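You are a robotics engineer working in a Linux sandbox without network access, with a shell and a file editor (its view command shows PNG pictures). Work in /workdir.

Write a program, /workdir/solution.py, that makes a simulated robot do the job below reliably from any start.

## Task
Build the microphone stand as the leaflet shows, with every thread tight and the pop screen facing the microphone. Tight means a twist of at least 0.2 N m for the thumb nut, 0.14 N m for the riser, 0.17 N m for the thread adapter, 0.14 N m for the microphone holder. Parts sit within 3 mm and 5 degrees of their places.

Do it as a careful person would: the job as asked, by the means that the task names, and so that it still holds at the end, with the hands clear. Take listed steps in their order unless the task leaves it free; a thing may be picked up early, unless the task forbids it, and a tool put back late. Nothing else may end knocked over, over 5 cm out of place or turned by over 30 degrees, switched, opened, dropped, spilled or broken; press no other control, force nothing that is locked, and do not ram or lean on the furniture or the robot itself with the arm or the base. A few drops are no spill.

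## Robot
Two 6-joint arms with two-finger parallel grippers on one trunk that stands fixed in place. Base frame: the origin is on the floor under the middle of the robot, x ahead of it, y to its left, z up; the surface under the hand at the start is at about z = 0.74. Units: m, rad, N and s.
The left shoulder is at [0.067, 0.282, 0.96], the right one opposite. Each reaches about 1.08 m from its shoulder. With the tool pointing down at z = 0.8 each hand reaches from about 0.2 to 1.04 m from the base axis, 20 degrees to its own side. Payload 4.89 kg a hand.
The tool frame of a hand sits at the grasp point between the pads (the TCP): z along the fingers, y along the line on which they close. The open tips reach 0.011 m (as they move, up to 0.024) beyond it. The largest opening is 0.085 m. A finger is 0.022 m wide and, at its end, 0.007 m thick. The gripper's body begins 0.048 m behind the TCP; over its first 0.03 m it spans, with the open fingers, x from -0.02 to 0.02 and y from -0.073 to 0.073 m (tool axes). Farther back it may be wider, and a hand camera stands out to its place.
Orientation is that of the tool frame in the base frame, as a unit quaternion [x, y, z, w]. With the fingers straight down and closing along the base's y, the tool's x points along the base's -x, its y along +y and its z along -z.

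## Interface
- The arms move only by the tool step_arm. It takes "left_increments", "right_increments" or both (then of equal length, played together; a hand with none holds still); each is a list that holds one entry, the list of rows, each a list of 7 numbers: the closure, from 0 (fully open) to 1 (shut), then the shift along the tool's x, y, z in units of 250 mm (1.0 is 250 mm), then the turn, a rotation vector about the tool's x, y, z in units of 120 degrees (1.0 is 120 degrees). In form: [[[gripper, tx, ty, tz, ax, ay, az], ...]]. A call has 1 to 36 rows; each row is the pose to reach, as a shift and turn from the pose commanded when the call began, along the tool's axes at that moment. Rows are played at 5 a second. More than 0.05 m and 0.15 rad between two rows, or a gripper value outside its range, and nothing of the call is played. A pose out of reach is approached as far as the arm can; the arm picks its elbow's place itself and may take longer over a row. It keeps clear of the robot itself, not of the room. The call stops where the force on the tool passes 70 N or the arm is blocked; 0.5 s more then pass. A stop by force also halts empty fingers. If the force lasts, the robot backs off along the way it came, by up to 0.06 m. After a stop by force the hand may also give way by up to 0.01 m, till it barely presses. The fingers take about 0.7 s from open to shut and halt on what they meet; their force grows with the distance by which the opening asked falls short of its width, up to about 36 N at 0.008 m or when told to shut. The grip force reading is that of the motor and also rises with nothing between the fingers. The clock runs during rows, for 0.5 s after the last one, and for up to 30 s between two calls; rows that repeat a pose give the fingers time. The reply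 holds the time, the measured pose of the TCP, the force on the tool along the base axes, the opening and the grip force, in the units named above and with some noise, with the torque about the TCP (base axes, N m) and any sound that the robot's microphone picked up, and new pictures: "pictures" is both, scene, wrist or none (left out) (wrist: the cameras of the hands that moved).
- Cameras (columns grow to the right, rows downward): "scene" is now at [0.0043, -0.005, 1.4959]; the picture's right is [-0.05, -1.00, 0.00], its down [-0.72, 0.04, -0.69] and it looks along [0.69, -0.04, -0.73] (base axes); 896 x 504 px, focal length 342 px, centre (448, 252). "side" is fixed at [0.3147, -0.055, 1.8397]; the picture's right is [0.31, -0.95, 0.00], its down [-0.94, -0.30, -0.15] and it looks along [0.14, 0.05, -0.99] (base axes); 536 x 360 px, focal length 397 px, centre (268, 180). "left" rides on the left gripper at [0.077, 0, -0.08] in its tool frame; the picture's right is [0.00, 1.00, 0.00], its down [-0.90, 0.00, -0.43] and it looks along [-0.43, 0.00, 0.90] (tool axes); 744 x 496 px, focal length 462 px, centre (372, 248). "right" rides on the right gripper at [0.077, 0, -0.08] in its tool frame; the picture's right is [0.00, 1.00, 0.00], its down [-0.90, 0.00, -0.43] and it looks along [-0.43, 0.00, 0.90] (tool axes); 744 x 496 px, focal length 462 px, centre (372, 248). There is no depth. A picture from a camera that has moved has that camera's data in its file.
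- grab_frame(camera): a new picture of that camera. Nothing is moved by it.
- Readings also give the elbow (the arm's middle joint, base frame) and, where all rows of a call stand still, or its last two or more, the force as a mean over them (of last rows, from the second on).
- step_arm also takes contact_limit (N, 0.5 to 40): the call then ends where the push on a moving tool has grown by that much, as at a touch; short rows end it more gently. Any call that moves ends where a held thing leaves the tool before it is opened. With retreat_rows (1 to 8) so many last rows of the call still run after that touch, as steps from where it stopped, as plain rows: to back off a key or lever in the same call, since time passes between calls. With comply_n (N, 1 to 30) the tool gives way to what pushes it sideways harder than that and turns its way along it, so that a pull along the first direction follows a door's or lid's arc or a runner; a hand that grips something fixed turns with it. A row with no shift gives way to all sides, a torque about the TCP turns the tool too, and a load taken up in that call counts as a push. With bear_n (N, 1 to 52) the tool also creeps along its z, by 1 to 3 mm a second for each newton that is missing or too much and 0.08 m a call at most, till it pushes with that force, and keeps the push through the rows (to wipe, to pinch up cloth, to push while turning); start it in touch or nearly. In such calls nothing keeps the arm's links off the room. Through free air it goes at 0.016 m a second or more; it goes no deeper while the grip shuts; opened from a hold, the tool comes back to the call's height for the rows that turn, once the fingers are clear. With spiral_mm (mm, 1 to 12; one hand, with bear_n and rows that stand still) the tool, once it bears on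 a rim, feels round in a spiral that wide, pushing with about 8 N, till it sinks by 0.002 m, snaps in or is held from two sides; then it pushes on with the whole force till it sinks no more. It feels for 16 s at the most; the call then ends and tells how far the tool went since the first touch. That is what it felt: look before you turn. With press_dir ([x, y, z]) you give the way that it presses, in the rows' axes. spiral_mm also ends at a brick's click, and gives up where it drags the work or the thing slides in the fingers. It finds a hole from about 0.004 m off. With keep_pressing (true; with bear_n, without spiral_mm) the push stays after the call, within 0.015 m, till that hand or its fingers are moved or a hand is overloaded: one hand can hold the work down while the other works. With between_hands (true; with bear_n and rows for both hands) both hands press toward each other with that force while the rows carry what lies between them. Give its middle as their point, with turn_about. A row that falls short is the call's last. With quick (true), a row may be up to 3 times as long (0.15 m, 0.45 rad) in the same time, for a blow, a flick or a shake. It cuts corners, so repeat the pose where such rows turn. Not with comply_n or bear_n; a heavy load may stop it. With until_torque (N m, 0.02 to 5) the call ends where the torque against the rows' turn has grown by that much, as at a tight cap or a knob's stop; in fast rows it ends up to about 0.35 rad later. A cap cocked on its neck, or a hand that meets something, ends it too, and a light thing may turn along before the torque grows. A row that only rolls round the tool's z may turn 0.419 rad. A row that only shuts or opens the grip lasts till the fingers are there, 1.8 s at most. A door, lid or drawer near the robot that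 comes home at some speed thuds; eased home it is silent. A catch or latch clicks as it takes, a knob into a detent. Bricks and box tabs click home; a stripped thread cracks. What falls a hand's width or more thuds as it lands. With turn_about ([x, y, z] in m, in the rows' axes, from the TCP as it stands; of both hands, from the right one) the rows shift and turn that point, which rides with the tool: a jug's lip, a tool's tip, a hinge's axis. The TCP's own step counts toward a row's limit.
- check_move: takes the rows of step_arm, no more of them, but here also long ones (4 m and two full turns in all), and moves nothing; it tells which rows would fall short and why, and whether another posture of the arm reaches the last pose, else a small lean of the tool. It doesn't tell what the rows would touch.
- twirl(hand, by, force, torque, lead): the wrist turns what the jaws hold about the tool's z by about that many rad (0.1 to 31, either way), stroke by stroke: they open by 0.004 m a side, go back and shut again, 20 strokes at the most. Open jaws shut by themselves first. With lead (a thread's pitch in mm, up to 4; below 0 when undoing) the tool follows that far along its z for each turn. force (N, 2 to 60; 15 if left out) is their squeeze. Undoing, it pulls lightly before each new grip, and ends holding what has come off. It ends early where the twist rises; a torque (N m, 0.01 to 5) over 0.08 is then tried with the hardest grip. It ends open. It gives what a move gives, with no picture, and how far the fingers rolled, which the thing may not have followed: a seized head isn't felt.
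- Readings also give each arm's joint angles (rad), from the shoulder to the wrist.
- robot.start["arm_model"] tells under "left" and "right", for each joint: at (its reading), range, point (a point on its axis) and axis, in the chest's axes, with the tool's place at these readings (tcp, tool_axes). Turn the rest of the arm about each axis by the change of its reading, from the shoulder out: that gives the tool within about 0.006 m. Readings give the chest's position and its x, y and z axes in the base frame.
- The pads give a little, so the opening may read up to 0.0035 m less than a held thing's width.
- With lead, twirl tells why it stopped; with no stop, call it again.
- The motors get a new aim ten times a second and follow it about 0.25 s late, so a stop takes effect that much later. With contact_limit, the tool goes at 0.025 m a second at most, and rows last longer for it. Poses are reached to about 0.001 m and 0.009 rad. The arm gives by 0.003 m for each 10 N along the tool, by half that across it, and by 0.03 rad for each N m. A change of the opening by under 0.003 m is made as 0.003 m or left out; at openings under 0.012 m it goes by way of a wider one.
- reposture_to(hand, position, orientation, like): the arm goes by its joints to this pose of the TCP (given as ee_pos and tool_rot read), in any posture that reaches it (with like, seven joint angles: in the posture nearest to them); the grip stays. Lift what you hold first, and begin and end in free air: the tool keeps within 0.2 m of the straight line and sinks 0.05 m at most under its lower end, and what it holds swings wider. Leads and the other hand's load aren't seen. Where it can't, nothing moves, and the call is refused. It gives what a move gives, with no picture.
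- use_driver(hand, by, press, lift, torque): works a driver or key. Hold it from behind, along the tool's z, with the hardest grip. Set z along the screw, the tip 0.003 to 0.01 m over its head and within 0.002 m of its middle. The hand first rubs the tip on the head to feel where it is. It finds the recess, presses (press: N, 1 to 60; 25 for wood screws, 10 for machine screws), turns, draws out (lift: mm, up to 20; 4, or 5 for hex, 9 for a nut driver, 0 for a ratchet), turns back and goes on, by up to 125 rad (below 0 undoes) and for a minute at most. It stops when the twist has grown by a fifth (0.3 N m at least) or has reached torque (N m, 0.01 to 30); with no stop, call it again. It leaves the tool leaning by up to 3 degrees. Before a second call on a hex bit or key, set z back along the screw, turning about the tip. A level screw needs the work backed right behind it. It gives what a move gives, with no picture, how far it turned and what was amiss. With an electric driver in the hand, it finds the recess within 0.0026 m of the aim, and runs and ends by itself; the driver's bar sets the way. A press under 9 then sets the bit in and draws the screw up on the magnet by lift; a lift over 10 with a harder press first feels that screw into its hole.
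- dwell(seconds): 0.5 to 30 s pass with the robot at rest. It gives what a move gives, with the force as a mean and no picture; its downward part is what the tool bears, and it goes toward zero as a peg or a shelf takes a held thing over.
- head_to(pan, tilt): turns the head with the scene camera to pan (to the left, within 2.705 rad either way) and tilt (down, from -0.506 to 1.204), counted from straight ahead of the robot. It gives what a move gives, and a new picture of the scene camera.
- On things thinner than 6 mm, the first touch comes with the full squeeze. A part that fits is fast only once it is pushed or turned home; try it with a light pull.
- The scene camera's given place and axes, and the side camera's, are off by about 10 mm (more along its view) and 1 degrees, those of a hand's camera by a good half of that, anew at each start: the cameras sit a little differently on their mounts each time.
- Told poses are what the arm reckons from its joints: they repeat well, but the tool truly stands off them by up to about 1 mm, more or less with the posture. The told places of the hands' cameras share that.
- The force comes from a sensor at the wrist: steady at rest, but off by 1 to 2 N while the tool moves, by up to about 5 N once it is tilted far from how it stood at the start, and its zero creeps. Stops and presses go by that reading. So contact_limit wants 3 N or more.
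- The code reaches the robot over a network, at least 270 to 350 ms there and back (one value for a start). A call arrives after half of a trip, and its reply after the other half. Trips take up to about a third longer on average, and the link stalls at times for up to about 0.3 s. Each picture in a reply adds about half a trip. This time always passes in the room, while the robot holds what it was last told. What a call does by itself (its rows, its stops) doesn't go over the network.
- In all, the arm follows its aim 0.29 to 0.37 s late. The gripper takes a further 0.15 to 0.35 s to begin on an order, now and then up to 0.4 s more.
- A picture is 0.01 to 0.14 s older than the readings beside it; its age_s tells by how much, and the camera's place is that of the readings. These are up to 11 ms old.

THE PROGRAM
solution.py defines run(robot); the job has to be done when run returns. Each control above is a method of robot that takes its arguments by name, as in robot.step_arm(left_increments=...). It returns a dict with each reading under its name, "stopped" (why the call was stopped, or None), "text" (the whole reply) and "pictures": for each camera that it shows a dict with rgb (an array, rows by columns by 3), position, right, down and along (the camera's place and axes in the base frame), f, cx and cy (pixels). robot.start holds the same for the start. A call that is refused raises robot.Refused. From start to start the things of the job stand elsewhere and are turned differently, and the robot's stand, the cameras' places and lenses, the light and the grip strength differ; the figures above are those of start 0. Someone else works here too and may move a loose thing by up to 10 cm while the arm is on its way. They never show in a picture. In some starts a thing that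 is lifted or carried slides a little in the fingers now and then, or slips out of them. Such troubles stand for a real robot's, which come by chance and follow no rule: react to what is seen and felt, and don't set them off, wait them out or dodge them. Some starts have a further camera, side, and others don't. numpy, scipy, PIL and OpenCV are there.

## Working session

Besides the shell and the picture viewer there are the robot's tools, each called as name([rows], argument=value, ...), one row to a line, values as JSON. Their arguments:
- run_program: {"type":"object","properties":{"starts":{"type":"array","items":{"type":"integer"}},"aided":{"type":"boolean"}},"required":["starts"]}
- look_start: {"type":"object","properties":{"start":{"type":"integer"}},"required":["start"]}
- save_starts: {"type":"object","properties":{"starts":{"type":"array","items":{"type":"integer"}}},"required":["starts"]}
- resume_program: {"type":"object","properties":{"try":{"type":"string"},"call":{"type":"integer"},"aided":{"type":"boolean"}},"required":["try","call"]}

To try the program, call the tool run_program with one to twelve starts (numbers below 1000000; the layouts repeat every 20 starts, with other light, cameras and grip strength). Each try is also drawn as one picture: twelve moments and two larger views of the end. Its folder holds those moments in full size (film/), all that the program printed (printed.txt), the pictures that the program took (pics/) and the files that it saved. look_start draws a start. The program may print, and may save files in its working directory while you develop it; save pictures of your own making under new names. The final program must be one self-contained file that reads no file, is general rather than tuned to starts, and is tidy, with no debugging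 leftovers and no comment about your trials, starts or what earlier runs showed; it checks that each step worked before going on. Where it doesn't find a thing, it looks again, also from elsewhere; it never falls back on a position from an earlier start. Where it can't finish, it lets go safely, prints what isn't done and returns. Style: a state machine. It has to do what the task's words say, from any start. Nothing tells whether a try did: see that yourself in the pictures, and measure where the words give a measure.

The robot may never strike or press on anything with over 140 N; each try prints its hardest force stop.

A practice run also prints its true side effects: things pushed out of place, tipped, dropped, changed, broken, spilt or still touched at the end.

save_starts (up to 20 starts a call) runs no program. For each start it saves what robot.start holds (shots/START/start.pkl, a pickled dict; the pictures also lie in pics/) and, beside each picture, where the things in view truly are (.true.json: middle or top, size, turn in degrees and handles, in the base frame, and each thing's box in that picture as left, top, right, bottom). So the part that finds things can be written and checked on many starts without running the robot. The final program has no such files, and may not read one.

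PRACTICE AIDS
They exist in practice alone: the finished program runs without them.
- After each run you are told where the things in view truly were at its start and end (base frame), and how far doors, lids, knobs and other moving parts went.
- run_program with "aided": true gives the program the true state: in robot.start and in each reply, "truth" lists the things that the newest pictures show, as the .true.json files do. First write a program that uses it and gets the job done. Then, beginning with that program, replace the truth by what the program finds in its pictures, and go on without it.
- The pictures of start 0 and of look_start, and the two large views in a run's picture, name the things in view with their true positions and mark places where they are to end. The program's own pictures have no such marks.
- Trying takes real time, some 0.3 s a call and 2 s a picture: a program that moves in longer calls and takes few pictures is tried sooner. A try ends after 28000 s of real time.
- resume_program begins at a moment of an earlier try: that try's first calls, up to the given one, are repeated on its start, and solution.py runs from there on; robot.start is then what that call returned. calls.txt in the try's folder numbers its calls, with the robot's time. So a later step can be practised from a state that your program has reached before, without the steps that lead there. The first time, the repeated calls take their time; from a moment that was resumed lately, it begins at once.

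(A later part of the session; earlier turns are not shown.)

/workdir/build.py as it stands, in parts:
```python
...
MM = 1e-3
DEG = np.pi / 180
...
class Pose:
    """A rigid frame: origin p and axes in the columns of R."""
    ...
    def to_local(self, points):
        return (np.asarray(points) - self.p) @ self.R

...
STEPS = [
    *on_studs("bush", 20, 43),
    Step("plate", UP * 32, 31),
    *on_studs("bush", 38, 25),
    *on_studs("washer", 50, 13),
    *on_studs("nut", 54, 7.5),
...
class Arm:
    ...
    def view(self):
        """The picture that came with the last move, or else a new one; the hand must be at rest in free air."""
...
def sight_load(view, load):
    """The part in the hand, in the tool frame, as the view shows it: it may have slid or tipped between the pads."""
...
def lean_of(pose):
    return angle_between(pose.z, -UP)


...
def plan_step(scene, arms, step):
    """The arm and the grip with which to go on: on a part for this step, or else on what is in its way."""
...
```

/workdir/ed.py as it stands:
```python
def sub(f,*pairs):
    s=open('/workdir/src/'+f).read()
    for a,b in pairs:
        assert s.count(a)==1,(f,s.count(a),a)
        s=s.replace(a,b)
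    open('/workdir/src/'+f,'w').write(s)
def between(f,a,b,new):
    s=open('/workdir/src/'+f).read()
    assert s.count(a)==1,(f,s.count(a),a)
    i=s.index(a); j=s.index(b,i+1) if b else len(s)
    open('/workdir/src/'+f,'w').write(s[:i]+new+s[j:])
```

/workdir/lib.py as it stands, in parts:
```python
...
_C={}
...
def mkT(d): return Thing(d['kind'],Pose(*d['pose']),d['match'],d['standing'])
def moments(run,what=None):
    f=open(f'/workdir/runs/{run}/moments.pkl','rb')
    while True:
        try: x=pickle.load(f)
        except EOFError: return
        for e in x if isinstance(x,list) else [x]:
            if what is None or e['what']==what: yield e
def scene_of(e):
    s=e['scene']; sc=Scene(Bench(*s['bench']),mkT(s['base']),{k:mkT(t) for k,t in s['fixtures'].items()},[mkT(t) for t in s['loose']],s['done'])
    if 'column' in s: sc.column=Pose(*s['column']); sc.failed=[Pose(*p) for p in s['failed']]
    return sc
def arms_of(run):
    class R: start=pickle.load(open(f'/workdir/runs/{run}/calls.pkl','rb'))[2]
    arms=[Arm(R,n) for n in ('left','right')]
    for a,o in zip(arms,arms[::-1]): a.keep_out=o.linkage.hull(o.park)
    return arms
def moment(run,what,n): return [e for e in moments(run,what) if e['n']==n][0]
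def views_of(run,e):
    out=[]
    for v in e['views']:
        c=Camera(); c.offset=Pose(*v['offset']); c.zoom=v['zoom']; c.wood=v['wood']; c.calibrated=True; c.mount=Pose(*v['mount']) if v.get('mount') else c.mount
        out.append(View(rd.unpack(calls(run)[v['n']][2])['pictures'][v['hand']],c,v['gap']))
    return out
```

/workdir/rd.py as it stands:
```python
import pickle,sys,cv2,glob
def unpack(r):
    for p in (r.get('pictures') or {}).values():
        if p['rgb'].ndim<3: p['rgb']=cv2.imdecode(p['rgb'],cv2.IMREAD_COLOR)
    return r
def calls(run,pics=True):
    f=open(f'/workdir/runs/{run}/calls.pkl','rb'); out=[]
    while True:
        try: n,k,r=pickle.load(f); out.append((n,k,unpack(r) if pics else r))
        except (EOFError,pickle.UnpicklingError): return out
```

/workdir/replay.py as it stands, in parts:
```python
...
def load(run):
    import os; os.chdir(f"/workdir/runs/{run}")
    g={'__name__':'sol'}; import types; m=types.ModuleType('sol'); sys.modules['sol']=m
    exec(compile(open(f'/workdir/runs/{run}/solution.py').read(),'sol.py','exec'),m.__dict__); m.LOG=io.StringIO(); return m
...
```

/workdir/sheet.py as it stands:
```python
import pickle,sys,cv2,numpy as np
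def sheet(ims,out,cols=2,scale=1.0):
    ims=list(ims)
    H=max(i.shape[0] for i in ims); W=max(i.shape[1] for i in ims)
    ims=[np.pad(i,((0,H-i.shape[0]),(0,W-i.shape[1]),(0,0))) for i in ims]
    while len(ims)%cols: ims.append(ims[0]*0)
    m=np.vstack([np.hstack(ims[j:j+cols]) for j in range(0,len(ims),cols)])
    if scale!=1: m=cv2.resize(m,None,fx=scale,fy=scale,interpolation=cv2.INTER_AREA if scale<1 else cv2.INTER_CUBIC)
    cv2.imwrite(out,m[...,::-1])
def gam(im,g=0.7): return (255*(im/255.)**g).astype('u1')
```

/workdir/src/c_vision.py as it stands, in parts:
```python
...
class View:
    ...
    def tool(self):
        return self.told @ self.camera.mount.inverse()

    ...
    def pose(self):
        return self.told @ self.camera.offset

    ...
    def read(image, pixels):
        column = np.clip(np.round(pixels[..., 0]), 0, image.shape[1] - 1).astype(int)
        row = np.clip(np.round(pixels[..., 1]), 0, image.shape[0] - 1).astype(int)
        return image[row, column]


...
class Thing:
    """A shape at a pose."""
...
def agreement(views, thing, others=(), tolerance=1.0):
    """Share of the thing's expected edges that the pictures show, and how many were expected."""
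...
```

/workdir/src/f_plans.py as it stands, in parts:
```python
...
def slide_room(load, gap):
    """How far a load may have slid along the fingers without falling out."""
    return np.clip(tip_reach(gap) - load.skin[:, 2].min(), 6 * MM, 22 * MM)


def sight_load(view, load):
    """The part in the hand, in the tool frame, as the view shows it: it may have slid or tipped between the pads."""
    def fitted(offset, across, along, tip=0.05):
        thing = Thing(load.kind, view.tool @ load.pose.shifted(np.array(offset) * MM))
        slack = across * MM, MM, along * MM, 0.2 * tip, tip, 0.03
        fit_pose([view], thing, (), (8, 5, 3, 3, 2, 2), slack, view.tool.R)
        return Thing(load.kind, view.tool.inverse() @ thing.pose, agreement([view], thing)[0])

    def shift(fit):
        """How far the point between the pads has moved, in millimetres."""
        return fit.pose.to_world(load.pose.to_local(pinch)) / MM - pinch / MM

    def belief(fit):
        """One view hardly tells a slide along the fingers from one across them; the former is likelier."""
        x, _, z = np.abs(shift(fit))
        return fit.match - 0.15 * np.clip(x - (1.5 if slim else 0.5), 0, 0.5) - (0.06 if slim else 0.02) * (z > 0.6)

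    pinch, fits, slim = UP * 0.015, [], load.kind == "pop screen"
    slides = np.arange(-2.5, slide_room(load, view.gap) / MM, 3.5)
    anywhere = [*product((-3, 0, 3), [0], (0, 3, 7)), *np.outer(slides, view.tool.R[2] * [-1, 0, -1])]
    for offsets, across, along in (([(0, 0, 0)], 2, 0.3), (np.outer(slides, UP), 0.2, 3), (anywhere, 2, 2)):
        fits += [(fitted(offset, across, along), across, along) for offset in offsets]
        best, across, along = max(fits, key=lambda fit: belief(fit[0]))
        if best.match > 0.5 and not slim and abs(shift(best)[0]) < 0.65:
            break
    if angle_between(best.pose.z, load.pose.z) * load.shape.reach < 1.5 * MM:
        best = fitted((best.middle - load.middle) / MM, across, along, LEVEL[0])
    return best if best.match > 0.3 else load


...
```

```bash
cd /workdir && cat src/f_plans.py | tail -n +281
```

```text
    thing: Thing
    part: Part
    hold: Pose  # the part in the tool frame
    opening: float
    cost: float = 0.0
    place: Pose = None

    @property
    def tool(self):
        return self.thing.pose @ self.hold.inverse()

    @property
    def standoff(self):
        return standoff(Thing(self.thing.kind, self.hold), self.opening)


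def standoff(load, opening):
    """How far back along the fingers their tips are well clear of a part between them."""
    return tip_reach(opening) - load.skin[:, 2].min() + 0.02


def crowding(room):
    """The cost of working with this little room."""
    return np.inf if room < -0.7 * MM else 1.5 * (1 - min(room, 5 * MM) / (5 * MM)) ** 2


def hold_of(part, azimuth, lean, height, depth):
    """A part in the tool frame, the finger tips reaching depth beyond the point of its axis at this height."""
    axes = turn(UP * azimuth) @ TOOL_DOWN @ turn(EY * lean)
    return Pose(UP * height * MM + axes[:, 2] * (depth * MM - tip_reach(part.width * MM)), axes).inverse()


def holds_from_above(thing):
    """Holds along a part's axis, or leaning a little, that take enough of its side; each with its cost."""
    part = PARTS[thing.kind]
    azimuths = (0, np.pi) if thing.kind == "pop screen" else np.arange(0, 360, 10) * DEG
    highest = part.band[1] - (2.6 if thing.standing else 4.5)
    return [(hold_of(part, azimuth, lean, tip + 6.5 * abs(lean), 0), 0.4 * rank + 5 * abs(lean))
            for rank, tip in enumerate(part.tips) for azimuth in azimuths for lean in np.arange(-14, 15, 7) * DEG
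            if tip + 6.5 * abs(lean) < highest]


def leaning_holds(thing, part):
    """Holds across a part's axis at all leans, with the fingers closing about level; long contact costs least."""
    low, high = part.band
    line = np.outer(np.arange(low, high, 0.5) * MM, UP)
    level_in_part = heading(np.cross(thing.pose.R[2], UP)) - np.pi / 2
    azimuths = np.arange(0, 360, 20) if thing.pose.tilt < 20 * DEG else np.add.outer((0, 180), (0, -12, 12)).ravel()
    found = []
    for lean, height, depth in product(np.r_[-170:181:10], np.linspace(low - 3, high + 3, 6), (12, 9, 6.5, 4)):
        x, _, z = (hold_of(part, 0, lean * DEG, height, depth).to_world(line) / MM).T
        back = tip_reach(part.width * MM) / MM - z
        contact = 0.5 * ((np.abs(x) < 10) & (back > 0.8) & (back < 36) & (back > np.abs(x) - 7.5)).sum()
        if contact >= min(4.5, 0.8 * (high - low)) and back.max() > 4:
            cost = 1.2 - 0.08 * min(contact, 15) + 0.4 * max(7 - back.max(), 0)
            found += [(hold_of(part, level_in_part + azimuth * DEG, lean * DEG, height, depth), cost)
                      for azimuth in azimuths]
    return found


def lean_of(pose):
    return angle_between(pose.z, -UP)


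def pick_room(space, grip):
    tool, width = grip.tool, grip.part.width * MM
    if box_distances(gripper_boxes(grip.opening), grip.hold.to_world(grip.thing.shape.skin)).min() < MM:
        return -np.inf
    room = space.shaft(tool, width, 0.032)
    if room > -MM:
        approach = [tool.shifted(-tool.z * back) for back in np.linspace(0, grip.standoff, 5)]
        room = min(room, space.least_room(approach, grip.opening), space.shaft(approach[-1], grip.opening, 0))
    return room


def cheapest_grip(space, thing, part, holds, finish):
    """The best of these holds, each with its cost, that is clear at the part and for which finish finds a way."""
    plays = ((9, 0), (6, 0.5)) if thing.standing else ((14, 0), (9, 0.4))
    grips = []
    for hold, cost in holds:
        tool = thing.pose @ hold.inverse()
        if lean_of(tool) < MOST_LEAN:
            cost += 0.5 * lean_of(tool) ** 2 + 0.03 * abs(space.linkage.roll(tool)) + 2 * abs(tool.R[2, 1])
            cost += sum(np.trace(np.abs(tool.R.T @ failed.R)) > 2.7 and norm(tool.p - failed.p) < 0.02
                        for failed in space.scene.failed)
            grips += [Grip(thing, part, hold, (part.width + play) * MM, cost + extra) for play, extra in plays]
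    best, least, dead_ends = None, np.inf, Counter()
    for grip in sorted(grips, key=lambda each: each.cost):
        if grip.cost > least - 0.15:
            break
        attitude = tuple(np.round(grip.hold.R if part.symmetry == 2 else grip.hold.z[::2], 2).ravel())
        grip.cost += crowding(pick_room(space, grip)) if dead_ends[attitude] < 3 else np.inf
        if grip.cost < least:
            extra, grip.place = finish(grip)
            dead_ends[attitude] += extra == np.inf
            grip.cost += extra
            if grip.cost < least:
                best, least = grip, grip.cost
    return best


def plan_mount(space, step, part, hold, roll=0.0):
    """The cost and the pose at which a part so held is best put on its seat."""
    seat = space.scene.seated(step).pose
    gap, outward = (part.width + 9) * MM, unit(seat.p - space.scene.base.pose.p) * [1, 1, 0]
    goals = [seat @ Pose(R=turn(UP * 2 * np.pi * k / part.symmetry)) for k in range(part.symmetry)]
    tools = [goal @ hold.inverse() for goal in goals]
    if part.torque and space.least_room(tools, gap) < -0.7 * MM:
        return np.inf, None
    rolls = np.array([space.linkage.roll(tool) for tool in tools])
    costs = 0.05 * np.abs(rolls - roll) + [0.3 * (norm(outward) - tool.R[:, 0] @ outward) for tool in tools]
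    costs[(rolls > ROLL_LIMIT - FIRST_TURN) & bool(part.torque)] = np.inf
    best = np.inf, None
    for k in np.argsort(costs):
        if costs[k] < best[0]:
            room = space.shaft(tools[k], gap) if lean_of(tools[k]) < MOST_LEAN else -np.inf
            if part is POP_BY_SLEEVE and room > -MM:
                back = tools[k].shifted(-tools[k].z * standoff(Thing(step.kind, hold), gap))
                room = min(room, space.least_room(space.way([tools[k], back]), gap), space.shaft(back, gap, 0))
            best = min(best, (costs[k] + 0.3 * crowding(room), goals[k]), key=lambda each: each[0])
    return best


def free_spots(space, thing):
    """Level places, well away from everything, where a part may be set down; the nearest come first."""
    scene = space.scene
    spots = grid(thing.middle, 0.45, 0.45, 0.02).reshape(-1, 3)
    spots = spots[scene.bench.holds(spots, 0.06) & (norm((spots - scene.base.pose.p)[:, :2]) > 0.15)]
    spots[:, 2] = scene.floor(spots)
    clearance = space.clearance(spots) - min(thing.shape.reach, 0.045)
    found = []
    for k in np.argsort(norm(spots - thing.middle) - 2 * np.minimum(clearance, 0.06)):
        if len(found) < 10 and clearance[k] > 0.025 and all(norm(spots[k] - spot) > 0.05 for spot in found):
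            if space.shaft(Pose(spots[k] + UP * 0.03, TOOL_DOWN), 0.04) > 5 * MM:
                found.append(spots[k])
    return found


def resting_ways(grip):
    """The ways, best first, in which a part so held can meet a level floor, and what each costs."""
    kind, part, closing = grip.thing.kind, grip.part, grip.hold.R[1]
    tilts = [(0, 0)]
    if part.flat:
        tilts += [(side * tilt, 0.02 * tilt) for tilt in (15, 30, 45) for side in (1, -1)]
    if part.reversible:
        tilts = [(tilt + flip, cost) for tilt, cost in tilts for flip in (0, 180)]
    if kind != "plate" and not part.flat:
        tilts += [(90, 4), (-90, 4)]
    boxes = [box_corners(gripper_boxes((part.width + play) * MM)) for play in (0, 14)]
    for tilt, cost in tilts:
        rotation = turn(closing * tilt * DEG)
        waist = rotation[:, 2] * np.mean(part.band) * MM
        resting = Pose([*-waist[:2], -(SHAPES[kind].skin @ rotation[2]).min()], rotation)
        tool = resting @ grip.hold.inverse()
        fall = max((Space.MARGINS - MM - tool.to_world(boxes)[..., 2].min((0, 2))).max(), 0)
        if lean_of(tool) < MOST_LEAN and (fall == 0 or (fall < 2.5 * MM and lean_of(tool) < 15 * DEG and part.reversible)):
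            yield resting.shifted(UP * fall), cost + 0.5 * lean_of(tool) ** 2 + 2 * (fall > 0)


def room_to_stand_up(space, spot, axis):
    """Whether the hand, its camera uppermost, can come at a part lying along this axis from over its top end."""
    across = unit(np.cross(UP, axis))
    for lean, back in product((45 * DEG, 58 * DEG), (0.015, 0.09)):
        pointing = -UP * np.cos(lean) - axis * np.sin(lean)
        tool = Pose(spot + UP * 0.02 - pointing * back, np.c_[np.cross(across, pointing), across, pointing])
        if abs(space.linkage.roll(tool)) > 2.2 or space.shaft(tool, 0.04) < 8 * MM:
            return False
    return True


def plan_place(space, grip, spots):
    """The cost and the pose at which a part so held is best set down: upright, or else on its side."""
    scene, skin, gap = space.scene, grip.thing.shape.skin, (grip.part.width + 14) * MM
    for resting, cost in resting_ways(grip):
        upright = abs(resting.z[2]) > 0.5
        in_block = upright and grip.thing.kind == "pop screen"
        for spot in [None] if in_block else spots:
            if in_block:
                goals = [scene.in_block(quarters) for quarters in range(4)]
            else:
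                goals = [Pose(spot, turn(UP * yaw)) @ resting for yaw in np.arange(0, 360, 15) * DEG]
                goals = [goal for goal in goals if scene.bench.holds(goal.to_world(skin), 0.03).all()
                         and space.clearance(goal.to_world(skin[::7])).min() > 8 * MM]
            for goal in sorted(goals, key=lambda goal: abs(space.linkage.roll(goal @ grip.hold.inverse()))):
                tool = goal @ grip.hold.inverse()
                if (all(space.shaft(tool.shifted(-tool.z * back), gap) > 4 * MM for back in (0, grip.standoff))
                        and (upright or room_to_stand_up(space, spot, goal.z))):
                    return cost, goal
    return np.inf, None


def plan_direct(space, thing, step):
    """A grip from which the part can be mounted at once, or None."""
    def finish(grip):
        return plan_mount(space, step, grip.part, grip.hold)[0], None

    part, grip = PARTS[thing.kind], None
    if thing.standing or (not part.torque and thing.pose.tilt < (50 if thing.kind == "pop screen" else 15) * DEG):
        grip = cheapest_grip(space, thing, part, holds_from_above(thing), finish)
    if grip is None and thing.kind == "pop screen":
        grip = cheapest_grip(space, thing, POP_BY_SLEEVE, leaning_holds(thing, POP_BY_SLEEVE), finish)
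    return grip


def plan_shift(space, thing):
    """A grip with which the part can be set down at a free place, or None."""
    def finish(grip):
        cost, place = plan_place(space, grip, spots)
        return cost - next(resting_ways(grip))[1], place

    spots = free_spots(space, thing)
    if thing.kind == "pop screen":
        part, holds = POP_BY_SLEEVE, leaning_holds(thing, POP_BY_SLEEVE)
    else:
        part = PARTS[thing.kind]
        holds = holds_from_above(thing) + (leaning_holds(thing, part) if thing.shape.round else [])
    holds = [(hold, cost + way[1]) for hold, cost in holds if lean_of(thing.pose @ hold.inverse()) < MOST_LEAN
             for way in islice(resting_ways(Grip(thing, part, hold, 0.0)), 1)]
    return cheapest_grip(space, thing, part, holds, finish)


def plan_step(scene, arms, step):
    """The arm and the grip with which to go on: on a part for this step, or else on what is in its way."""
    def best_of(things, planner):
        for rank in (0, 1):
            plans = []
            for thing in things:
                arm = sorted(arms, key=lambda arm: -arm.linkage.side * thing.middle[1])[rank]
                plans.append((arm, planner(Space(scene, arm, [thing]), thing)))
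            if any(grip for _, grip in plans):
                return min((plan for plan in plans if plan[1]), key=lambda plan: plan[1].cost)
        return None

    parts = [thing for thing in scene.loose if thing.kind == step.kind]
    parts = [thing for thing in parts if norm((thing.pose.p - scene.seated(step).pose.p)[:2]) < 5 * MM] or parts
    plan = best_of(parts, lambda space, thing: plan_direct(space, thing, step)) or best_of(parts, plan_shift)
    if plan is None:
        targets = np.array([thing.middle for thing in parts] + [scene.base.pose.p])
        others = [thing for thing in scene.loose if thing not in parts and thing.kind != "pop screen"]
        distances = [norm((targets - thing.middle)[:, :2]).min() - thing.shape.reach for thing in others]
        for k in np.argsort(distances):
            if plan is None and distances[k] < 0.1:
                plan = best_of([others[k]], plan_shift)
    return plan
```

```bash
cd /workdir && cat t11.py t9.py cmp9.py; cat src/b_parts.py
```

```text
from lib import *
run='016_start22'; e=moment(run,'set_down',207); sc=scene_of(e); arms=arms_of(run); arm=arms[0]
aim=Pose(*e['aim']); load=mkT(e['load']); place=Pose(*e['grip']['place'])
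goal=(place@load.pose.inverse()).shifted(UP*.03); sp=Space(sc,arm)
L=arm.linkage
print('start',aim.p,L.roll(aim),lean_of(aim)/DEG,sp.room(aim,e['gap'],load),'goal',goal.p,L.roll(goal),lean_of(goal)/DEG,sp.room(goal,e['gap'],load))
for h in np.arange(.85,1.25,.05):
    w=[L.raised(p,h) for p in (aim,goal)]
    print(h,[round(x.p[2],2) for x in w],np.array([sp.room(p,e['gap'],load) for p in sp.way(w)])*1e3)
print('wall',sp.wall,sc.bench.high)
print('----30')
run='016_start30'; e=moment(run,'choose',73); sc=scene_of(e); arms=arms_of(run)
print(sc.base.pose.p,heading(sc.base.pose.R[:,0])/DEG,sc.done,sc.column.p)
for t in sc.things: print(t.kind,t.middle,round(t.pose.tilt/DEG),t.standing)
for arm in arms:
  for t in sc.loose:
    if t.kind=='bush':
        sp=Space(sc,arm,[t]); hs=holds_from_above(t)
        print(arm.name,t.middle,len(hs),sum(pick_room(sp,Grip(t,PARTS['bush'],h,.031))>0 for h,c in hs[::7]),[plan_mount(sp,STEPS[sc.done],h)[0] for h,c in hs[:5]])
"""survey regression: python3 t9.py SRC out.pkl runs..."""
import sys,glob,pickle,lib
from lib import *
exec(compile(''.join(open(f).read() for f in sorted(glob.glob(f'/workdir/{sys.argv[1]}/*.py'))),'b','exec'),lib.__dict__)
out={}
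for run in sys.argv[3:]:
    for e in moments(run,'take_in'):
        vs=lib.views_of(run,e); sc=lib.scene_of(e); c=e['centre']
        sc.loose=[t for t in sc.loose if np.abs(t.middle-c)[:2].max()>.2 or t.kind=='pop screen']; old=list(sc.loose); t0=time.time()
        sc.take_in(vs,c)
        out[run,e['n']]=[(t.kind,t.standing,t.pose.tilt/DEG,t.middle,t.match) for t in sc.loose if t not in old and t.kind!='pop screen'],time.time()-t0
    lib._C.clear(); pickle.dump(out,open(sys.argv[2],'wb'))
import pickle,sys,numpy as np
a,b=[pickle.load(open(f,'rb')) for f in sys.argv[1:3]]
D=lambda t:f'{t[0]}:{"S"*bool(t[1])}{t[2]:.0f}@{t[3][0]:.3f},{t[3][1]:.3f},{t[3][2]:.3f}/{t[4]*100:.0f}'
n=0
for k in a:
    if k not in b: continue
    A,B=a[k][0],b[k][0]; n+=len(A)
    same=lambda s,t:s[0]==t[0] and s[1]==t[1] and np.linalg.norm(s[3]-t[3])<.002 and abs(s[2]-t[2])<8
    x=[D(s) for s in A if not any(same(s,t) for t in B)]; y=[D(s) for s in B if not any(same(s,t) for t in A)]
    if x or y: print(k,'old',x,'new',y)
print(len(a),len(b),n,'time',np.mean([a[k][1] for k in a if k in b]),np.mean([b[k][1] for k in a if k in b]))

# ------------------------------------------------------------------------------------------------
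# The kit, drawn in millimetres
# ------------------------------------------------------------------------------------------------

STUD_ANGLES = np.array([-30, 90, 210]) * DEG
STUDS = [level(angle) * 54 for angle in STUD_ANGLES]
SOCKET = np.array([0, -60, 0])  # for the pop screen, on the base
BLOCK = np.array([85, 30, 9])  # for the pop screen, on its tray
TRAY_HEIGHT = 9 * MM
POST_HEIGHT = 16 * MM
BASE_HEIGHT = 20 * MM
ON_EDGE = turn(EX * np.pi / 2)


def at(x, y, z=0):
    return Pose(np.array([x, y, z]) * MM)


def rectangle(x0, x1, y0, y1):
    return np.array([(x1, y1), (x0, y1), (x0, y0), (x1, y0)])


def ring_shape(outer, inner, height, chamfer, lead):
    return Shape(Lathe([(inner + lead, 0), (outer - chamfer, 0), (outer, chamfer), (outer, height - chamfer),
                        (outer - chamfer, height), (inner + lead, height), (inner, height - lead), (inner, lead)]))


def socket():
    return Prism(square(18.8, SOCKET[:2]), 19, 36, [square(7.9, SOCKET[:2])])


def base_shape():
    disc = Lathe([(0, 2), (77.9, 2), (77.9, 16), (74, 19.9), (0, 19.9)])
    studs = [Lathe([(0, 19), (3.9, 19), (3.9, 61.6), (2.7, 62.8), (0, 62.8)], at(*stud)) for stud in STUDS]
    return Shape(disc, *studs, socket(), spacing=2 * MM)


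def plate_shape():
    arm, hub = 12.1, 22.1
    root = np.arcsin(arm / hub)
    rim = []
    for angle, stud in zip(STUD_ANGLES, STUDS):
        rim.append(circle(arm, stud[:2], angle - np.pi / 2, angle + np.pi / 2, 16))
        rim.append(circle(hub, (0, 0), angle + root, angle + 120 * DEG - root, 8))
    boss = Lathe([(0, 5), (12.9, 5), (12.9, 19.2), (11.9, 20.2), (3.9, 20.2), (3.9, 26.9), (2.7, 28.1), (0, 28.1)])
    return Shape(Prism(np.concatenate(rim), 0, 6, [circle(4.5, stud[:2], count=20) for stud in STUDS]), boss)


def pop_screen_shape():
    rod = Lathe([(0, 17), (2.9, 17), (2.9, 59.5), (5.8, 59.5), (6.8, 60.5), (6.8, 94), (5.8, 95), (2.9, 95),
                 (2.9, 165), (0, 165)])
    disc = Lathe([(0, -1), (30.5, -1), (30.5, -3), (33, -3), (33.9, -2.1), (33.9, 2.1), (33, 3), (30.5, 3), (30.5, 1),
                  (0, 1)], Pose(UP * 198 * MM, ON_EDGE))
    return Shape(Prism(square(7.4), 0, 18), rod, disc, spacing=1.8 * MM)


def peg(x, y, radius, height):
    return Lathe([(0, 8), (radius, 8), (radius, 8.4 + height), (radius - 0.6, 9 + height), (0, 9 + height)], at(x, y))


def post(x, y):
    return Lathe([(0, 8), (8, 8), (8, 16), (3.4, 16), (3.4, 19.4), (2.8, 20), (0, 20)], at(x, y))


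def washer_tray_shape():
    pegs = [peg(x, y, 3.2, 6) for x in (-105, -50, 5) for y in (-95, -40, 90)]
    posts = [post(x, 25) for x in (-105, -50, 5)] + [post(*(level(a * DEG)[:2] * 54 + [70, 0])) for a in (0, 120, 240)]
    return Shape(Prism(rectangle(-135, 135, -130, 130), 0, 9), *pegs, *posts, spacing=2 * MM)


def tray_block():
    return Prism(square(18.3, BLOCK[:2]), 8, 26.2, [square(8, BLOCK[:2])])


def collar_tray_shape():
    pegs = [peg(-95, -70, 3.8, 7), peg(-95, 70, 3.8, 7), peg(-20, 70, 6.7, 6), post(-95, 0)]
    cup = Lathe([(12.8, 8), (18.8, 8), (18.8, 24), (17.8, 25), (12.8, 25)], at(-20, 0))
    return Shape(Prism(rectangle(-135, 135, -110, 110), 0, 9), *pegs, cup, tray_block(), spacing=2 * MM)


SHAPES = {
    "base": base_shape(),
    "socket": Shape(socket()),
    "block": Shape(tray_block()),
    "bush": ring_shape(11, 4.4, 12.1, 1.3, 1.3),
    "plate": plate_shape(),
    "washer": ring_shape(12, 4.4, 4, 0.5, 0.5),
    "nut": Shape(Lathe([(4.8, 0), (8.3, 0), (8.3, 4.6), (13.1, 4.6), (13.6, 5.1), (13.6, 14.5), (13.1, 15), (4.1, 15),
                        (4.1, 0.7)])),
    "riser": Shape(Lathe([(4, 0), (11, 0), (11, 7), (11.3, 8), (11.3, 30), (11, 31), (11, 37.8), (4.6, 37.8),
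                          (4.6, 50.6), (3.2, 52), (0, 52), (0, 12), (4, 12)])),
    "collar": ring_shape(14.9, 5.2, 5.2, 0.8, 1),
    "adapter": Shape(Lathe([(4.8, 0), (10.5, 0), (11.2, 0.7), (11.2, 17), (10.2, 18), (7.8, 18), (7.8, 23.8), (6.5, 25.1),
                            (0, 25.1), (0, 12), (4.8, 12)])),
    "holder": Shape(Lathe([(8, 0), (12.3, 0), (12.3, 8.3), (16, 14), (16, 36.8), (13.6, 36.8), (12.4, 35.6),
                           (12.4, 13.7), (0, 13.7), (0, 10), (8, 10)])),
    "microphone": Shape(Lathe([(0, 0), (11.8, 0), (11.8, 54), (17, 67.6), (17, 89.8), (13.6, 96.2), (0, 99)]),
                        spacing=2 * MM),
    "windscreen": Shape(Lathe([(17, 0), (23.8, 0), (24.8, 1), (24.8, 29.3), (20.7, 37), (12.6, 42.5), (0, 44), (0, 29),
                               (17, 29)]), spacing=2 * MM),
    "pop screen": pop_screen_shape(),
    "washer tray": washer_tray_shape(),
    "collar tray": collar_tray_shape(),
    "leaflet": Shape(Prism(rectangle(0, 297, -210, 210), -4, 0, frame=Pose(UP * 4 * MM, turn(-EY * 61 * DEG))),
                     Prism(rectangle(5, 150, -210, 210), 0, 4), spacing=5 * MM),
}


@dataclass(frozen=True)
class Part:
    """How a kind of part looks and is handled, in millimetres."""

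    tone: str
    width: float  # between the fingers
    band: tuple  # the heights between which it has that width
    tips: tuple  # heights of the finger tips for a grip from above, best first
    reversible: bool = False
    torque: float = 0.0  # N m to which its thread is tightened
    pitch: float = 0.0
    squeeze: float = 8  # how far the opening asked falls short of its width
    symmetry: int = 24  # how many of its turns about the upright are tried; all are alike

    @property
    def flat(self):
        """Whether it is so thin that it falls flat by itself when it is let go aslant."""
        return self.band[1] < 5


PARTS = {
    "bush": Part("red", 22, (1.3, 10.8), (3, 5, 7), reversible=True, squeeze=3.5),
    "plate": Part("grey", 26, (7, 19), (8, 11, 14), symmetry=3),
    "washer": Part("grey", 24, (0.5, 3.5), (-1.5, 0.8), reversible=True),
    "nut": Part("brass", 27, (5, 14.5), (4, 6.5, 9), torque=0.3, pitch=1.25),
    "riser": Part("grey", 22.6, (8, 30), (14, 19, 24), torque=0.22, pitch=1.25),
    "collar": Part("blue", 30, (0.8, 4.4), (-1.5, 0.8), reversible=True),
    "adapter": Part("brass", 22.4, (1, 17), (4, 7, 10), torque=0.26, pitch=1.59),
    "holder": Part("grey", 32, (14, 36.8), (15, 20, 26), torque=0.22, pitch=0.94),
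    "microphone": Part("grey", 34, (67.6, 89.8), (66, 72, 78)),
    "windscreen": Part("blue", 50, (1, 29), (12, 16, 20), squeeze=5),
    "pop screen": Part("grey", 6.5, (164, 232), (210, 198), symmetry=2),
}
POP_BY_SLEEVE = Part("grey", 13.6, (61, 94), (), symmetry=2)


@dataclass(frozen=True, eq=False)
class Step:
    """One part of the leaflet's steps, in millimetres."""

    kind: str
    seat: np.ndarray  # where its underside ends up, in the frame of the base
    entry: float  # how far above its seat it meets what it goes on


def on_studs(kind, height, entry):
    return [Step(kind, stud + UP * height, entry) for stud in STUDS]


STEPS = [
    *on_studs("bush", 20, 43),
    Step("plate", UP * 32, 31),
    *on_studs("bush", 38, 25),
    *on_studs("washer", 50, 13),
    *on_studs("nut", 54, 7.5),
    Step("riser", UP * 52, 4.9),
    Step("collar", UP * 90, 14),
    Step("adapter", UP * 95, 4.8),
    Step("holder", UP * 113, 2.8),
    Step("microphone", UP * 127.3, 23),
    Step("windscreen", UP * 197, 29),
    Step("pop screen", SOCKET + UP * 20, 16),
]
```

```bash
cd /workdir && python3 - <<'E'
from ed import *
sub('f_plans.py',("slides = np.arange(-2.5, slide_room(load, view.gap) / MM, 3.5)","slides = np.arange(-3, slide_room(load, view.gap) / MM, 3)"))
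E
cat lib.py | head -80; cat t19.py
```

```text
import glob,pickle,sys,json,time
from sheet import sheet,gam
exec(compile(''.join(open(f).read() for f in sorted(glob.glob('/workdir/src/*.py'))),'build.py','exec'))
open('/workdir/build.py','w').write(''.join(open(f).read() for f in sorted(glob.glob('/workdir/src/*.py'))))
np.set_printoptions(precision=2,suppress=True,linewidth=170)
def overlay(view,things,around=None,half=80,zoom=4,others=None,col=(0,255,0)):
    c=view.project(things[0].middle if around is None else around)
    M=np.array([[zoom,0,(half-c[0])*zoom],[0,zoom,(half-c[1])*zoom]],float)
    im=cv2.warpAffine(gam(view.rgb),M,(int(2*half*zoom),int(2*half*zoom)),flags=cv2.INTER_CUBIC)
    for t in things:
        l=outline(view,t,things if others is None else others)
        for p in (l.pixels-c+half)*zoom: cv2.circle(im,(int(round(p[0])),int(round(p[1]))),1,col,-1)
    return np.ascontiguousarray(im[::-1,::-1])
import rd
_C={}
def calls(run):
    if run not in _C: _C[run]=rd.calls(run,pics=False)
    return _C[run]
def mkT(d): return Thing(d['kind'],Pose(*d['pose']),d['match'],d['standing'])
def moments(run,what=None):
    f=open(f'/workdir/runs/{run}/moments.pkl','rb')
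    while True:
        try: x=pickle.load(f)
        except EOFError: return
        for e in x if isinstance(x,list) else [x]:
            if what is None or e['what']==what: yield e
def scene_of(e):
    s=e['scene']; sc=Scene(Bench(*s['bench']),mkT(s['base']),{k:mkT(t) for k,t in s['fixtures'].items()},[mkT(t) for t in s['loose']],s['done'])
    if 'column' in s: sc.column=Pose(*s['column']); sc.failed=[Pose(*p) for p in s['failed']]
    return sc
def arms_of(run):
    class R: start=pickle.load(open(f'/workdir/runs/{run}/calls.pkl','rb'))[2]
    arms=[Arm(R,n) for n in ('left','right')]
    for a,o in zip(arms,arms[::-1]): a.keep_out=o.linkage.hull(o.park)
    return arms
def moment(run,what,n): return [e for e in moments(run,what) if e['n']==n][0]
def views_of(run,e):
    out=[]
    for v in e['views']:
        c=Camera(); c.offset=Pose(*v['offset']); c.zoom=v['zoom']; c.wood=v['wood']; c.calibrated=True; c.mount=Pose(*v['mount']) if v.get('mount') else c.mount
        out.append(View(rd.unpack(calls(run)[v['n']][2])['pictures'][v['hand']],c,v['gap']))
    return out
from lib import *
import lib
old={}; exec(compile(''.join(open(f).read() for f in sorted(glob.glob('src_v3/*.py'))),'o','exec'),sys.modules.setdefault('oldsol',type(sys)('oldsol')).__dict__); O=sys.modules['oldsol']
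for run in sys.argv[1:]:
    for e in moments(run,'sight_load'):
        load=mkT(e['thing']); v=views_of(run,e)[0]; a=sight_load(v,load); b=O.sight_load(v,O.Thing(load.kind,O.Pose(load.pose.p,load.pose.R),load.match))
        if (run[-2:]!="24" or e["n"]<270) and (load.kind=="pop screen" and abs(load.pose.p[2])>.2 or norm(a.pose.p-b.pose.p)>.3*MM): print(run,e['n'],load.kind,'new',(a.pose.p-load.pose.p)*1e3,round(a.match,2),'old',(b.pose.p-load.pose.p)*1e3,round(b.match,2),flush=True)
    lib._C.clear()
```

```bash
cd /workdir && export OMP_NUM_THREADS=1 && cat > t21.py <<'E'
from lib import *
import lib
for run in sys.argv[1:]:
    arms=arms_of(run); seen=set()
    for e in moments(run,'choose'):
        sc=scene_of(e)
        if sc.done>=len(STEPS): continue
        st=STEPS[sc.done]
        if st.kind in seen or not any(t.kind==st.kind for t in sc.loose) or sc.missing: continue
        seen.add(st.kind); t0=time.time(); p=plan_step(sc,arms,st)
        print(run,e['n'],st.kind,p and (p[0].name,round(p[1].cost,1),p[1].part.width,p[1].place is not None),round(time.time()-t0,1),flush=True)
        if st.kind=='pop screen':
            o=lib.holds_from_above; lib.holds_from_above=lambda t:[]
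            t0=time.time(); p=plan_step(sc,arms,st); lib.holds_from_above=o
            print('   forced',p and (p[0].name,round(p[1].cost,1),p[1].part.width,p[1].place is not None,round(lean_of(p[1].tool)/DEG)),round(time.time()-t0,1),flush=True)
    lib._C.clear()
E
(timeout 550 python3 t21.py 016_start21 016_start29 > o1.txt 2>&1 &) ; timeout 550 python3 t19.py 016_start24 016_start29; cat o1.txt
```

```text
016_start24 256 windscreen new [-0.59 -0.1  -0.51] 0.75 old [-0.06 -0.14 -0.37] 0.85
016_start24 268 pop screen new [ 0.37 -0.05 14.41] 0.79 old [-0.4  -0.29  0.  ] 0.58
016_start24 269 pop screen new [ 1.61  0.71 10.7 ] 0.78 old [ 2.75  0.32 -0.01] 0.62
016_start29 328 pop screen new [-0.13  0.18 -0.43] 0.85 old [-0.41  0.16 -0.05] 0.84
016_start29 347 pop screen new [-0.07  0.06 -0.39] 0.84 old [-0.32  0.05 -0.04] 0.84
016_start29 385 pop screen new [-0.78  0.68  0.29] 0.89 old [-0.2   0.69 -0.12] 0.84
016_start29 404 pop screen new [ 0.01 -0.54 -0.56] 0.85 old [-0.34 -0.53 -0.13] 0.86
016_start29 423 pop screen new [-0.73 -0.09 -0.3 ] 0.84 old [-0.91 -0.09 -0.04] 0.84
016_start29 442 pop screen new [-0.27 -0.04 -0.89] 0.84 old [-0.98 -0.09 -0.01] 0.87
016_start29 461 pop screen new [ 0.   -0.04 -0.74] 0.84 old [-0.59 -0.05 -0.01] 0.85
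016_start29 480 pop screen new [ 5.12 -0.01  6.62] 0.86 old [ 0.09 -0.02 -0.02] 0.54
016_start29 503 pop screen new [-0.01  0.18 -0.36] 0.87 old [-0.25  0.15 -0.03] 0.89
016_start29 522 pop screen new [-0.91 -0.74  0.43] 0.87 old [-0.11 -0.71 -0.15] 0.83
016_start29 578 pop screen new [-0.34  0.1  -0.08] 0.81 old [-0.34  0.1  -0.08] 0.81
016_start21 23 bush ('left', np.float64(0.0), 22, False) 1.6
016_start21 67 plate ('left', np.float64(0.1), 26, False) 0.1
016_start21 123 washer ('left', np.float64(0.4), 24, False) 3.0
016_start21 152 nut ('left', np.float64(0.0), 27, False) 0.6
016_start21 231 riser ('right', np.float64(4.3), 22.6, True) 3.3
016_start21 282 collar ('right', np.float64(0.0), 30, False) 0.1
016_start21 293 adapter ('right', np.float64(1.1), 22.4, True) 1.2
016_start21 327 holder ('right', np.float64(0.0), 32, False) 0.2
016_start21 344 microphone ('right', np.float64(0.0), 34, False) 0.1
016_start21 355 windscreen ('right', np.float64(0.0), 50, False) 0.1
016_start21 366 pop screen ('right', np.float64(0.3), 6.5, False) 0.1
   forced ('right', np.float64(0.4), 13.6, False, 40) 2.8
016_start29 23 bush ('left', np.float64(0.2), 22, False) 2.6
016_start29 80 plate ('left', np.float64(0.0), 26, False) 0.1
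016_start29 134 washer ('left', np.float64(0.5), 24, False) 4.4
016_start29 164 nut ('left', np.float64(0.2), 27, False) 1.6
016_start29 235 riser ('right', np.float64(0.0), 22.6, False) 0.2
016_start29 253 collar ('right', np.float64(0.0), 30, False) 0.1
016_start29 264 adapter ('right', np.float64(0.1), 22.4, False) 0.3
016_start29 281 holder ('right', np.float64(0.0), 32, False) 0.2
016_start29 298 microphone ('right', np.float64(0.0), 34, False) 0.1
016_start29 309 windscreen ('right', np.float64(0.1), 50, False) 0.1
016_start29 320 pop screen ('right', np.float64(0.3), 6.5, False) 0.1
   forced ('right', np.float64(0.4), 13.6, False, 40) 4.0
```

```bash
cd /workdir && grep -n -A32 "^def sight_load" src_v3/f_plans.py; cat exp_1.py; cat dev_rec.py
```

```text
148:def sight_load(view, load):
149-    """The part in the hand, in the tool frame, as the view shows it: it may have slid or tipped between the pads."""
150-    def fitted(offset, across, along, tip=0.05):
151-        thing = Thing(load.kind, view.tool @ load.pose.shifted(np.array(offset) * MM))
152-        slack = across * MM, MM, along * MM, 0.2 * tip, tip, 0.03
153-        fit_pose([view], thing, (), (8, 5, 3, 3, 2, 2), slack, view.tool.R)
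154-        return Thing(load.kind, view.tool.inverse() @ thing.pose, agreement([view], thing)[0])
155-
156-    def shift(fit):
157-        """How far the point between the pads has moved, in millimetres."""
158-        return fit.pose.to_world(load.pose.to_local(pinch)) / MM - pinch / MM
159-
160-    def belief(fit):
161-        """One view hardly tells a slide along the fingers from one across them; the former is likelier."""
162-        x, _, z = np.abs(shift(fit))
163-        return fit.match - 0.15 * np.clip(x - 0.5, 0, 0.5) - 0.02 * (z > 0.6)
164-
165-    pinch, fits = UP * 0.015, []
166-    for offsets, across, along in (([(0, 0, 0)], 2, 0.3), (product([0], [0], (-2.5, 1.5, 4, 7)), 0.2, 3),
167-                                   (product((-3, 0, 3), [0], (0, 3, 7)), 2, 2)):
168-        fits += [(fitted(offset, across, along), across, along) for offset in offsets]
169-        best, across, along = max(fits, key=lambda fit: belief(fit[0]))
170-        if best.match > 0.5 and (load.kind == "pop screen" or abs(shift(best)[0]) < 0.65):
171-            break
172-    if angle_between(best.pose.z, load.pose.z) * load.shape.reach < 1.5 * MM:
173-        best = fitted((best.middle - load.middle) / MM, across, along, LEVEL[0])
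174-    return best if best.match > 0.3 else load
175-
176-
177-class Space:
178-    """The room that the scene, the wall beside the bench and the other arm leave to an arm."""
179-
180-    PLENTY = 12 * MM
import dataclasses
if START in (4,6,10,13,1):
    if START in (6,13): PARTS['washer']=dataclasses.replace(PARTS['washer'],squeeze=3.5)
    drops(['washer'],30,6)
elif START in (2,): drops(['collar'],30,5)
elif START in (3,): drops(['riser'],30,5)
else:
    FENCE_PLAY={17:2.8,0:2.0,7:3.6,9:2.8,11:2.0}[START]*MM; pop_trials(8)


import pickle as _pk, time as _time, traceback as _tb
def _pack(r):
    r=dict(r)
    if r.get('pictures'): r['pictures']={h:{**p,'rgb':cv2.imencode('.png',p['rgb'],[cv2.IMWRITE_PNG_COMPRESSION,1])[1]} for h,p in r['pictures'].items()}
    return r
class Rec:
    """records every call and reply"""
    def __init__(s,robot):
        s._r=robot; s.start=robot.start; s.Refused=robot.Refused; s.n=0; s.f=open('calls.pkl','wb'); _pk.dump(('start',{},_pack(robot.start)),s.f); s.tf=open('times.txt','w'); s.t=robot.start['t']; s.w=_time.time()
    def __getattr__(s,name):
        if name.startswith('__'): raise AttributeError(name)
        def f(**k):
            t0=_time.time()
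            try: r=getattr(s._r,name)(**k)
            except s.Refused as e: _pk.dump((name,k,{'refused':str(e)}),s.f); s.f.flush(); raise
            t1=_time.time(); s.n+=1; s.last=r; _pk.dump((name,k,_pack(r)),s.f); s.f.flush()
            print(s.n,name,'sim %.1f'%(r['t']-s.t),'real %.1f'%(t1-t0),'think %.1f'%(t0-s.w),'pics',len(r.get('pictures') or {}),_time.strftime('%H:%M:%S'),file=s.tf,flush=True); s.t=r['t']; s.w=t1
            return r
        return f
```

```bash
cd /workdir && export OMP_NUM_THREADS=1 && cat > t22.py <<'E'
from lib import *
import lib
old={}; exec(compile(''.join(open(f).read() for f in sorted(glob.glob('src_v3/*.py'))),'o','exec'),sys.modules.setdefault('oldsol',type(sys)('oldsol')).__dict__); O=sys.modules['oldsol']
run='016_start24'; e=moment(run,'sight_load',256); load=mkT(e['thing']); v=views_of(run,e)[0]
for M,L in ((lib,load),(O,O.Thing(load.kind,O.Pose(load.pose.p,load.pose.R),load.match))):
    of=M.fit_pose
    def fp(views,t,*a,of=of,M=M):
        p0=v.tool.to_local(t.pose.p)-load.pose.p; r=of(views,t,*a); print('  ',p0*1e3,(v.tool.to_local(t.pose.p)-load.pose.p)*1e3,round(M.agreement(views,t)[0],2),np.array(a[2])*1e3); return r
    M.fit_pose=fp; M.sight_load(v,L); print()
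E
python3 t22.py; diff src_v3/c_vision.py src/c_vision.py
```

```text
   [ 0.  0. -0.] [-0.23 -0.14 -0.25] 0.82 [ 2.   1.   0.3 10.  50.  30. ]
   [ 0.  0. -3.] [-0.38 -0.13 -1.07] 0.7 [ 0.2  1.   3.  10.  50.  30. ]
   [ 0.  0. -0.] [-0.45 -0.12 -0.91] 0.71 [ 0.2  1.   3.  10.  50.  30. ]
   [0. 0. 3.] [-0.53 -0.15 -0.74] 0.69 [ 0.2  1.   3.  10.  50.  30. ]
   [-0.  0.  6.] [ 0.02 -0.18  6.18] 0.18 [ 0.2  1.   3.  10.  50.  30. ]
   [-0. -0.  9.] [ 0.07 -0.11  9.24] 0.21 [ 0.2  1.   3.  10.  50.  30. ]
   [-0. -0. 12.] [-0.23 -0.24 11.26] 0.21 [ 0.2  1.   3.  10.  50.  30. ]
   [-0. -0. 15.] [-0.07 -0.12 15.47] 0.2 [ 0.2  1.   3.  10.  50.  30. ]
   [-0. -0. 18.] [-0.14 -0.13 17.98] 0.2 [ 0.2  1.   3.  10.  50.  30. ]
   [-0. -0. 21.] [-0.46 -0.14 20.  ] 0.2 [ 0.2  1.   3.  10.  50.  30. ]
   [-3.  0. -0.] [-0.06 -0.14 -0.37] 0.85 [ 2.  1.  2. 10. 50. 30.]
   [-3.  0.  3.] [-0.1  -0.14 -0.32] 0.84 [ 2.  1.  2. 10. 50. 30.]
   [-3. -0.  7.] [-2.28 -0.27  4.25] 0.34 [ 2.  1.  2. 10. 50. 30.]
   [ 0.  0. -0.] [-0.11 -0.14 -0.41] 0.84 [ 2.  1.  2. 10. 50. 30.]
   [0. 0. 3.] [-0.97 -0.19  0.89] 0.42 [ 2.  1.  2. 10. 50. 30.]
   [-0. -0.  7.] [-0.01 -0.13  6.43] 0.19 [ 2.  1.  2. 10. 50. 30.]
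   [3. 0. 0.] [1.73 0.49 0.23] 0.17 [ 2.  1.  2. 10. 50. 30.]
   [ 3. -0.  3.] [2.34 0.58 3.86] 0.17 [ 2.  1.  2. 10. 50. 30.]
   [3. 0. 7.] [2.12 0.59 7.57] 0.18 [ 2.  1.  2. 10. 50. 30.]
   [ 0.  0. -3.] [-0.11 -0.13 -0.47] 0.83 [ 2.  1.  2. 10. 50. 30.]
   [ 0.  0. -0.] [-0.11 -0.14 -0.41] 0.84 [ 2.  1.  2. 10. 50. 30.]
   [-0. -0.  3.] [-0.75 -0.16  0.23] 0.58 [ 2.  1.  2. 10. 50. 30.]
   [-0.01 -0.    6.  ] [ 0.11 -0.14  5.77] 0.19 [ 2.  1.  2. 10. 50. 30.]
   [-0.01  0.    9.  ] [ 0.14 -0.1   8.8 ] 0.22 [ 2.  1.  2. 10. 50. 30.]
   [-0.01  0.   12.  ] [-0.26 -0.21 11.24] 0.21 [ 2.  1.  2. 10. 50. 30.]
   [-0.01 -0.   15.  ] [ 0.07 -0.11 14.84] 0.2 [ 2.  1.  2. 10. 50. 30.]
   [-0.02 -0.   18.  ] [-0.04 -0.12 17.63] 0.21 [ 2.  1.  2. 10. 50. 30.]
   [-0.02 -0.   21.  ] [-0.57 -0.15 20.2 ] 0.2 [ 2.  1.  2. 10. 50. 30.]
   [-1.06 -0.11 -0.45] [-0.59 -0.1  -0.51] 0.75 [ 2.    1.    2.    0.02  0.1  30.  ]

   [ 0.  0. -0.] [-0.23 -0.14 -0.25] 0.82 [ 2.   1.   0.3 10.  50.  30. ]
   [-0.  -0.  -2.5] [-0.4  -0.12 -1.02] 0.7 [ 0.2  1.   3.  10.  50.  30. ]
   [0.  0.  1.5] [-0.46 -0.12 -0.9 ] 0.71 [ 0.2  1.   3.  10.  50.  30. ]
   [-0. -0.  4.] [-0.1  -0.24  2.84] 0.19 [ 0.2  1.   3.  10.  50.  30. ]
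   [-0. -0.  7.] [-0.04 -0.13  6.65] 0.18 [ 0.2  1.   3.  10.  50.  30. ]
   [-3.  0. -0.] [-0.06 -0.14 -0.37] 0.85 [ 2.  1.  2. 10. 50. 30.]
   [-3.  0.  3.] [-0.1  -0.14 -0.32] 0.84 [ 2.  1.  2. 10. 50. 30.]
   [-3. -0.  7.] [-2.28 -0.27  4.25] 0.34 [ 2.  1.  2. 10. 50. 30.]
   [ 0.  0. -0.] [-0.11 -0.14 -0.41] 0.84 [ 2.  1.  2. 10. 50. 30.]
   [0. 0. 3.] [-0.97 -0.19  0.89] 0.42 [ 2.  1.  2. 10. 50. 30.]
   [-0. -0.  7.] [-0.01 -0.13  6.43] 0.19 [ 2.  1.  2. 10. 50. 30.]
   [3. 0. 0.] [1.73 0.49 0.23] 0.17 [ 2.  1.  2. 10. 50. 30.]
   [ 3. -0.  3.] [2.34 0.58 3.86] 0.17 [ 2.  1.  2. 10. 50. 30.]
   [3. 0. 7.] [2.12 0.59 7.57] 0.18 [ 2.  1.  2. 10. 50. 30.]

19a20
>         self.mount = CAMERA_IN_TOOL  # its told place on the tool
23a25,30
>     def find_mount(self, views, positions):
>         """Finds how far along its view the camera is told to sit, from the tool's positions read with the views."""
>         rows = np.concatenate([np.c_[np.eye(3), view.told.z] for view in views])
>         misses = np.ravel([view.tool.p for view in views]) - np.ravel(positions)
>         self.mount = self.mount @ Pose(UP * np.linalg.lstsq(rows, misses, rcond=None)[0][3])
> 
38d44
<         self.tool = self.told @ CAMERA_IN_TOOL.inverse()
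51a58,61
> 
>     @property
>     def tool(self):
>         return self.told @ self.camera.mount.inverse()
```

```bash
cd /workdir && export OMP_NUM_THREADS=1 && R=$(ls runs | grep -E '^01[456]_' | while read r; do [ -f runs/$r/moments.pkl ] && echo $r; done | tr '\n' ' '); echo $R; (python3 t9.py src_v3 old.pkl $R > o1.txt 2>&1 &) ; python3 t9.py src new.pkl $R > o2.txt 2>&1; sleep 60; cat o1.txt o2.txt; python3 cmp9.py old.pkl new.pkl
```

```text
014_start3 016_start21 016_start22 016_start24 016_start25 016_start26 016_start27 016_start29 016_start30 016_start32 016_start33 016_start34
Still running in the background as job /tmp/bash_jobs.1000/93568a07059b (pid 9892).
```

```bash
cd /workdir && cat /tmp/bash_jobs.1000/93568a07059b/stdout; pgrep -f t9.py
```

```text
014_start3 016_start21 016_start22 016_start24 016_start25 016_start26 016_start27 016_start29 016_start30 016_start32 016_start33 016_start34
Traceback (most recent call last):
  File "/workdir/t9.py", line 8, in <module>
    vs=lib.views_of(run,e); sc=lib.scene_of(e); c=e['centre']
  File "/workdir/lib.py", line 40, in views_of
    c=Camera(); c.offset=Pose(*v['offset']); c.zoom=v['zoom']; c.wood=v['wood']; c.calibrated=True; c.mount=Pose(*v['mount']) if v.get('mount') else c.mount
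                                                                                                                                                     ^^^^^^^
AttributeError: 'Camera' object has no attribute 'mount'
('014_start3', 134) old [] new ['riser:S0@0.432,0.010,0.766/86']
('014_start3', 150) old [] new ['riser:S0@0.471,0.022,0.766/86']
('014_start3', 154) old [] new ['riser:S0@0.471,0.022,0.766/83']
('014_start3', 158) old [] new ['riser:S0@0.471,0.022,0.766/81']
('014_start3', 180) old [] new ['riser:S0@0.471,0.023,0.766/84']
('014_start3', 184) old [] new ['riser:S0@0.471,0.023,0.766/87']
('014_start3', 199) old [] new ['riser:S0@0.471,0.022,0.766/89']
('014_start3', 216) old [] new ['riser:S0@0.471,0.023,0.766/88']
('014_start3', 220) old [] new ['riser:S0@0.471,0.024,0.766/86']
88 119 161 time 21.388196894100734 13.275421815259117
```

```bash
cd /workdir && export OMP_NUM_THREADS=1 && sed -i "s/if v.get('mount') else c.mount/if v.get('mount') else CAMERA_IN_TOOL/" lib.py && (python3 t9.py src_v3 oldA.pkl 014_start3 016_start21 016_start22 016_start24 016_start25 016_start26 > o1.txt 2>&1 &) ; python3 t9.py src_v3 oldB.pkl 016_start27 016_start29 016_start30 016_start32 016_start33 016_start34 > o2.txt 2>&1; while pgrep -f t9.py >/dev/null; do sleep 5; done; cat o1.txt o2.txt; python3 cmp9.py oldA.pkl new.pkl;  python3 cmp9.py oldB.pkl new.pkl
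```

```text
Still running in the background as job /tmp/bash_jobs.1000/96d954bb2b13 (pid 10379).
```

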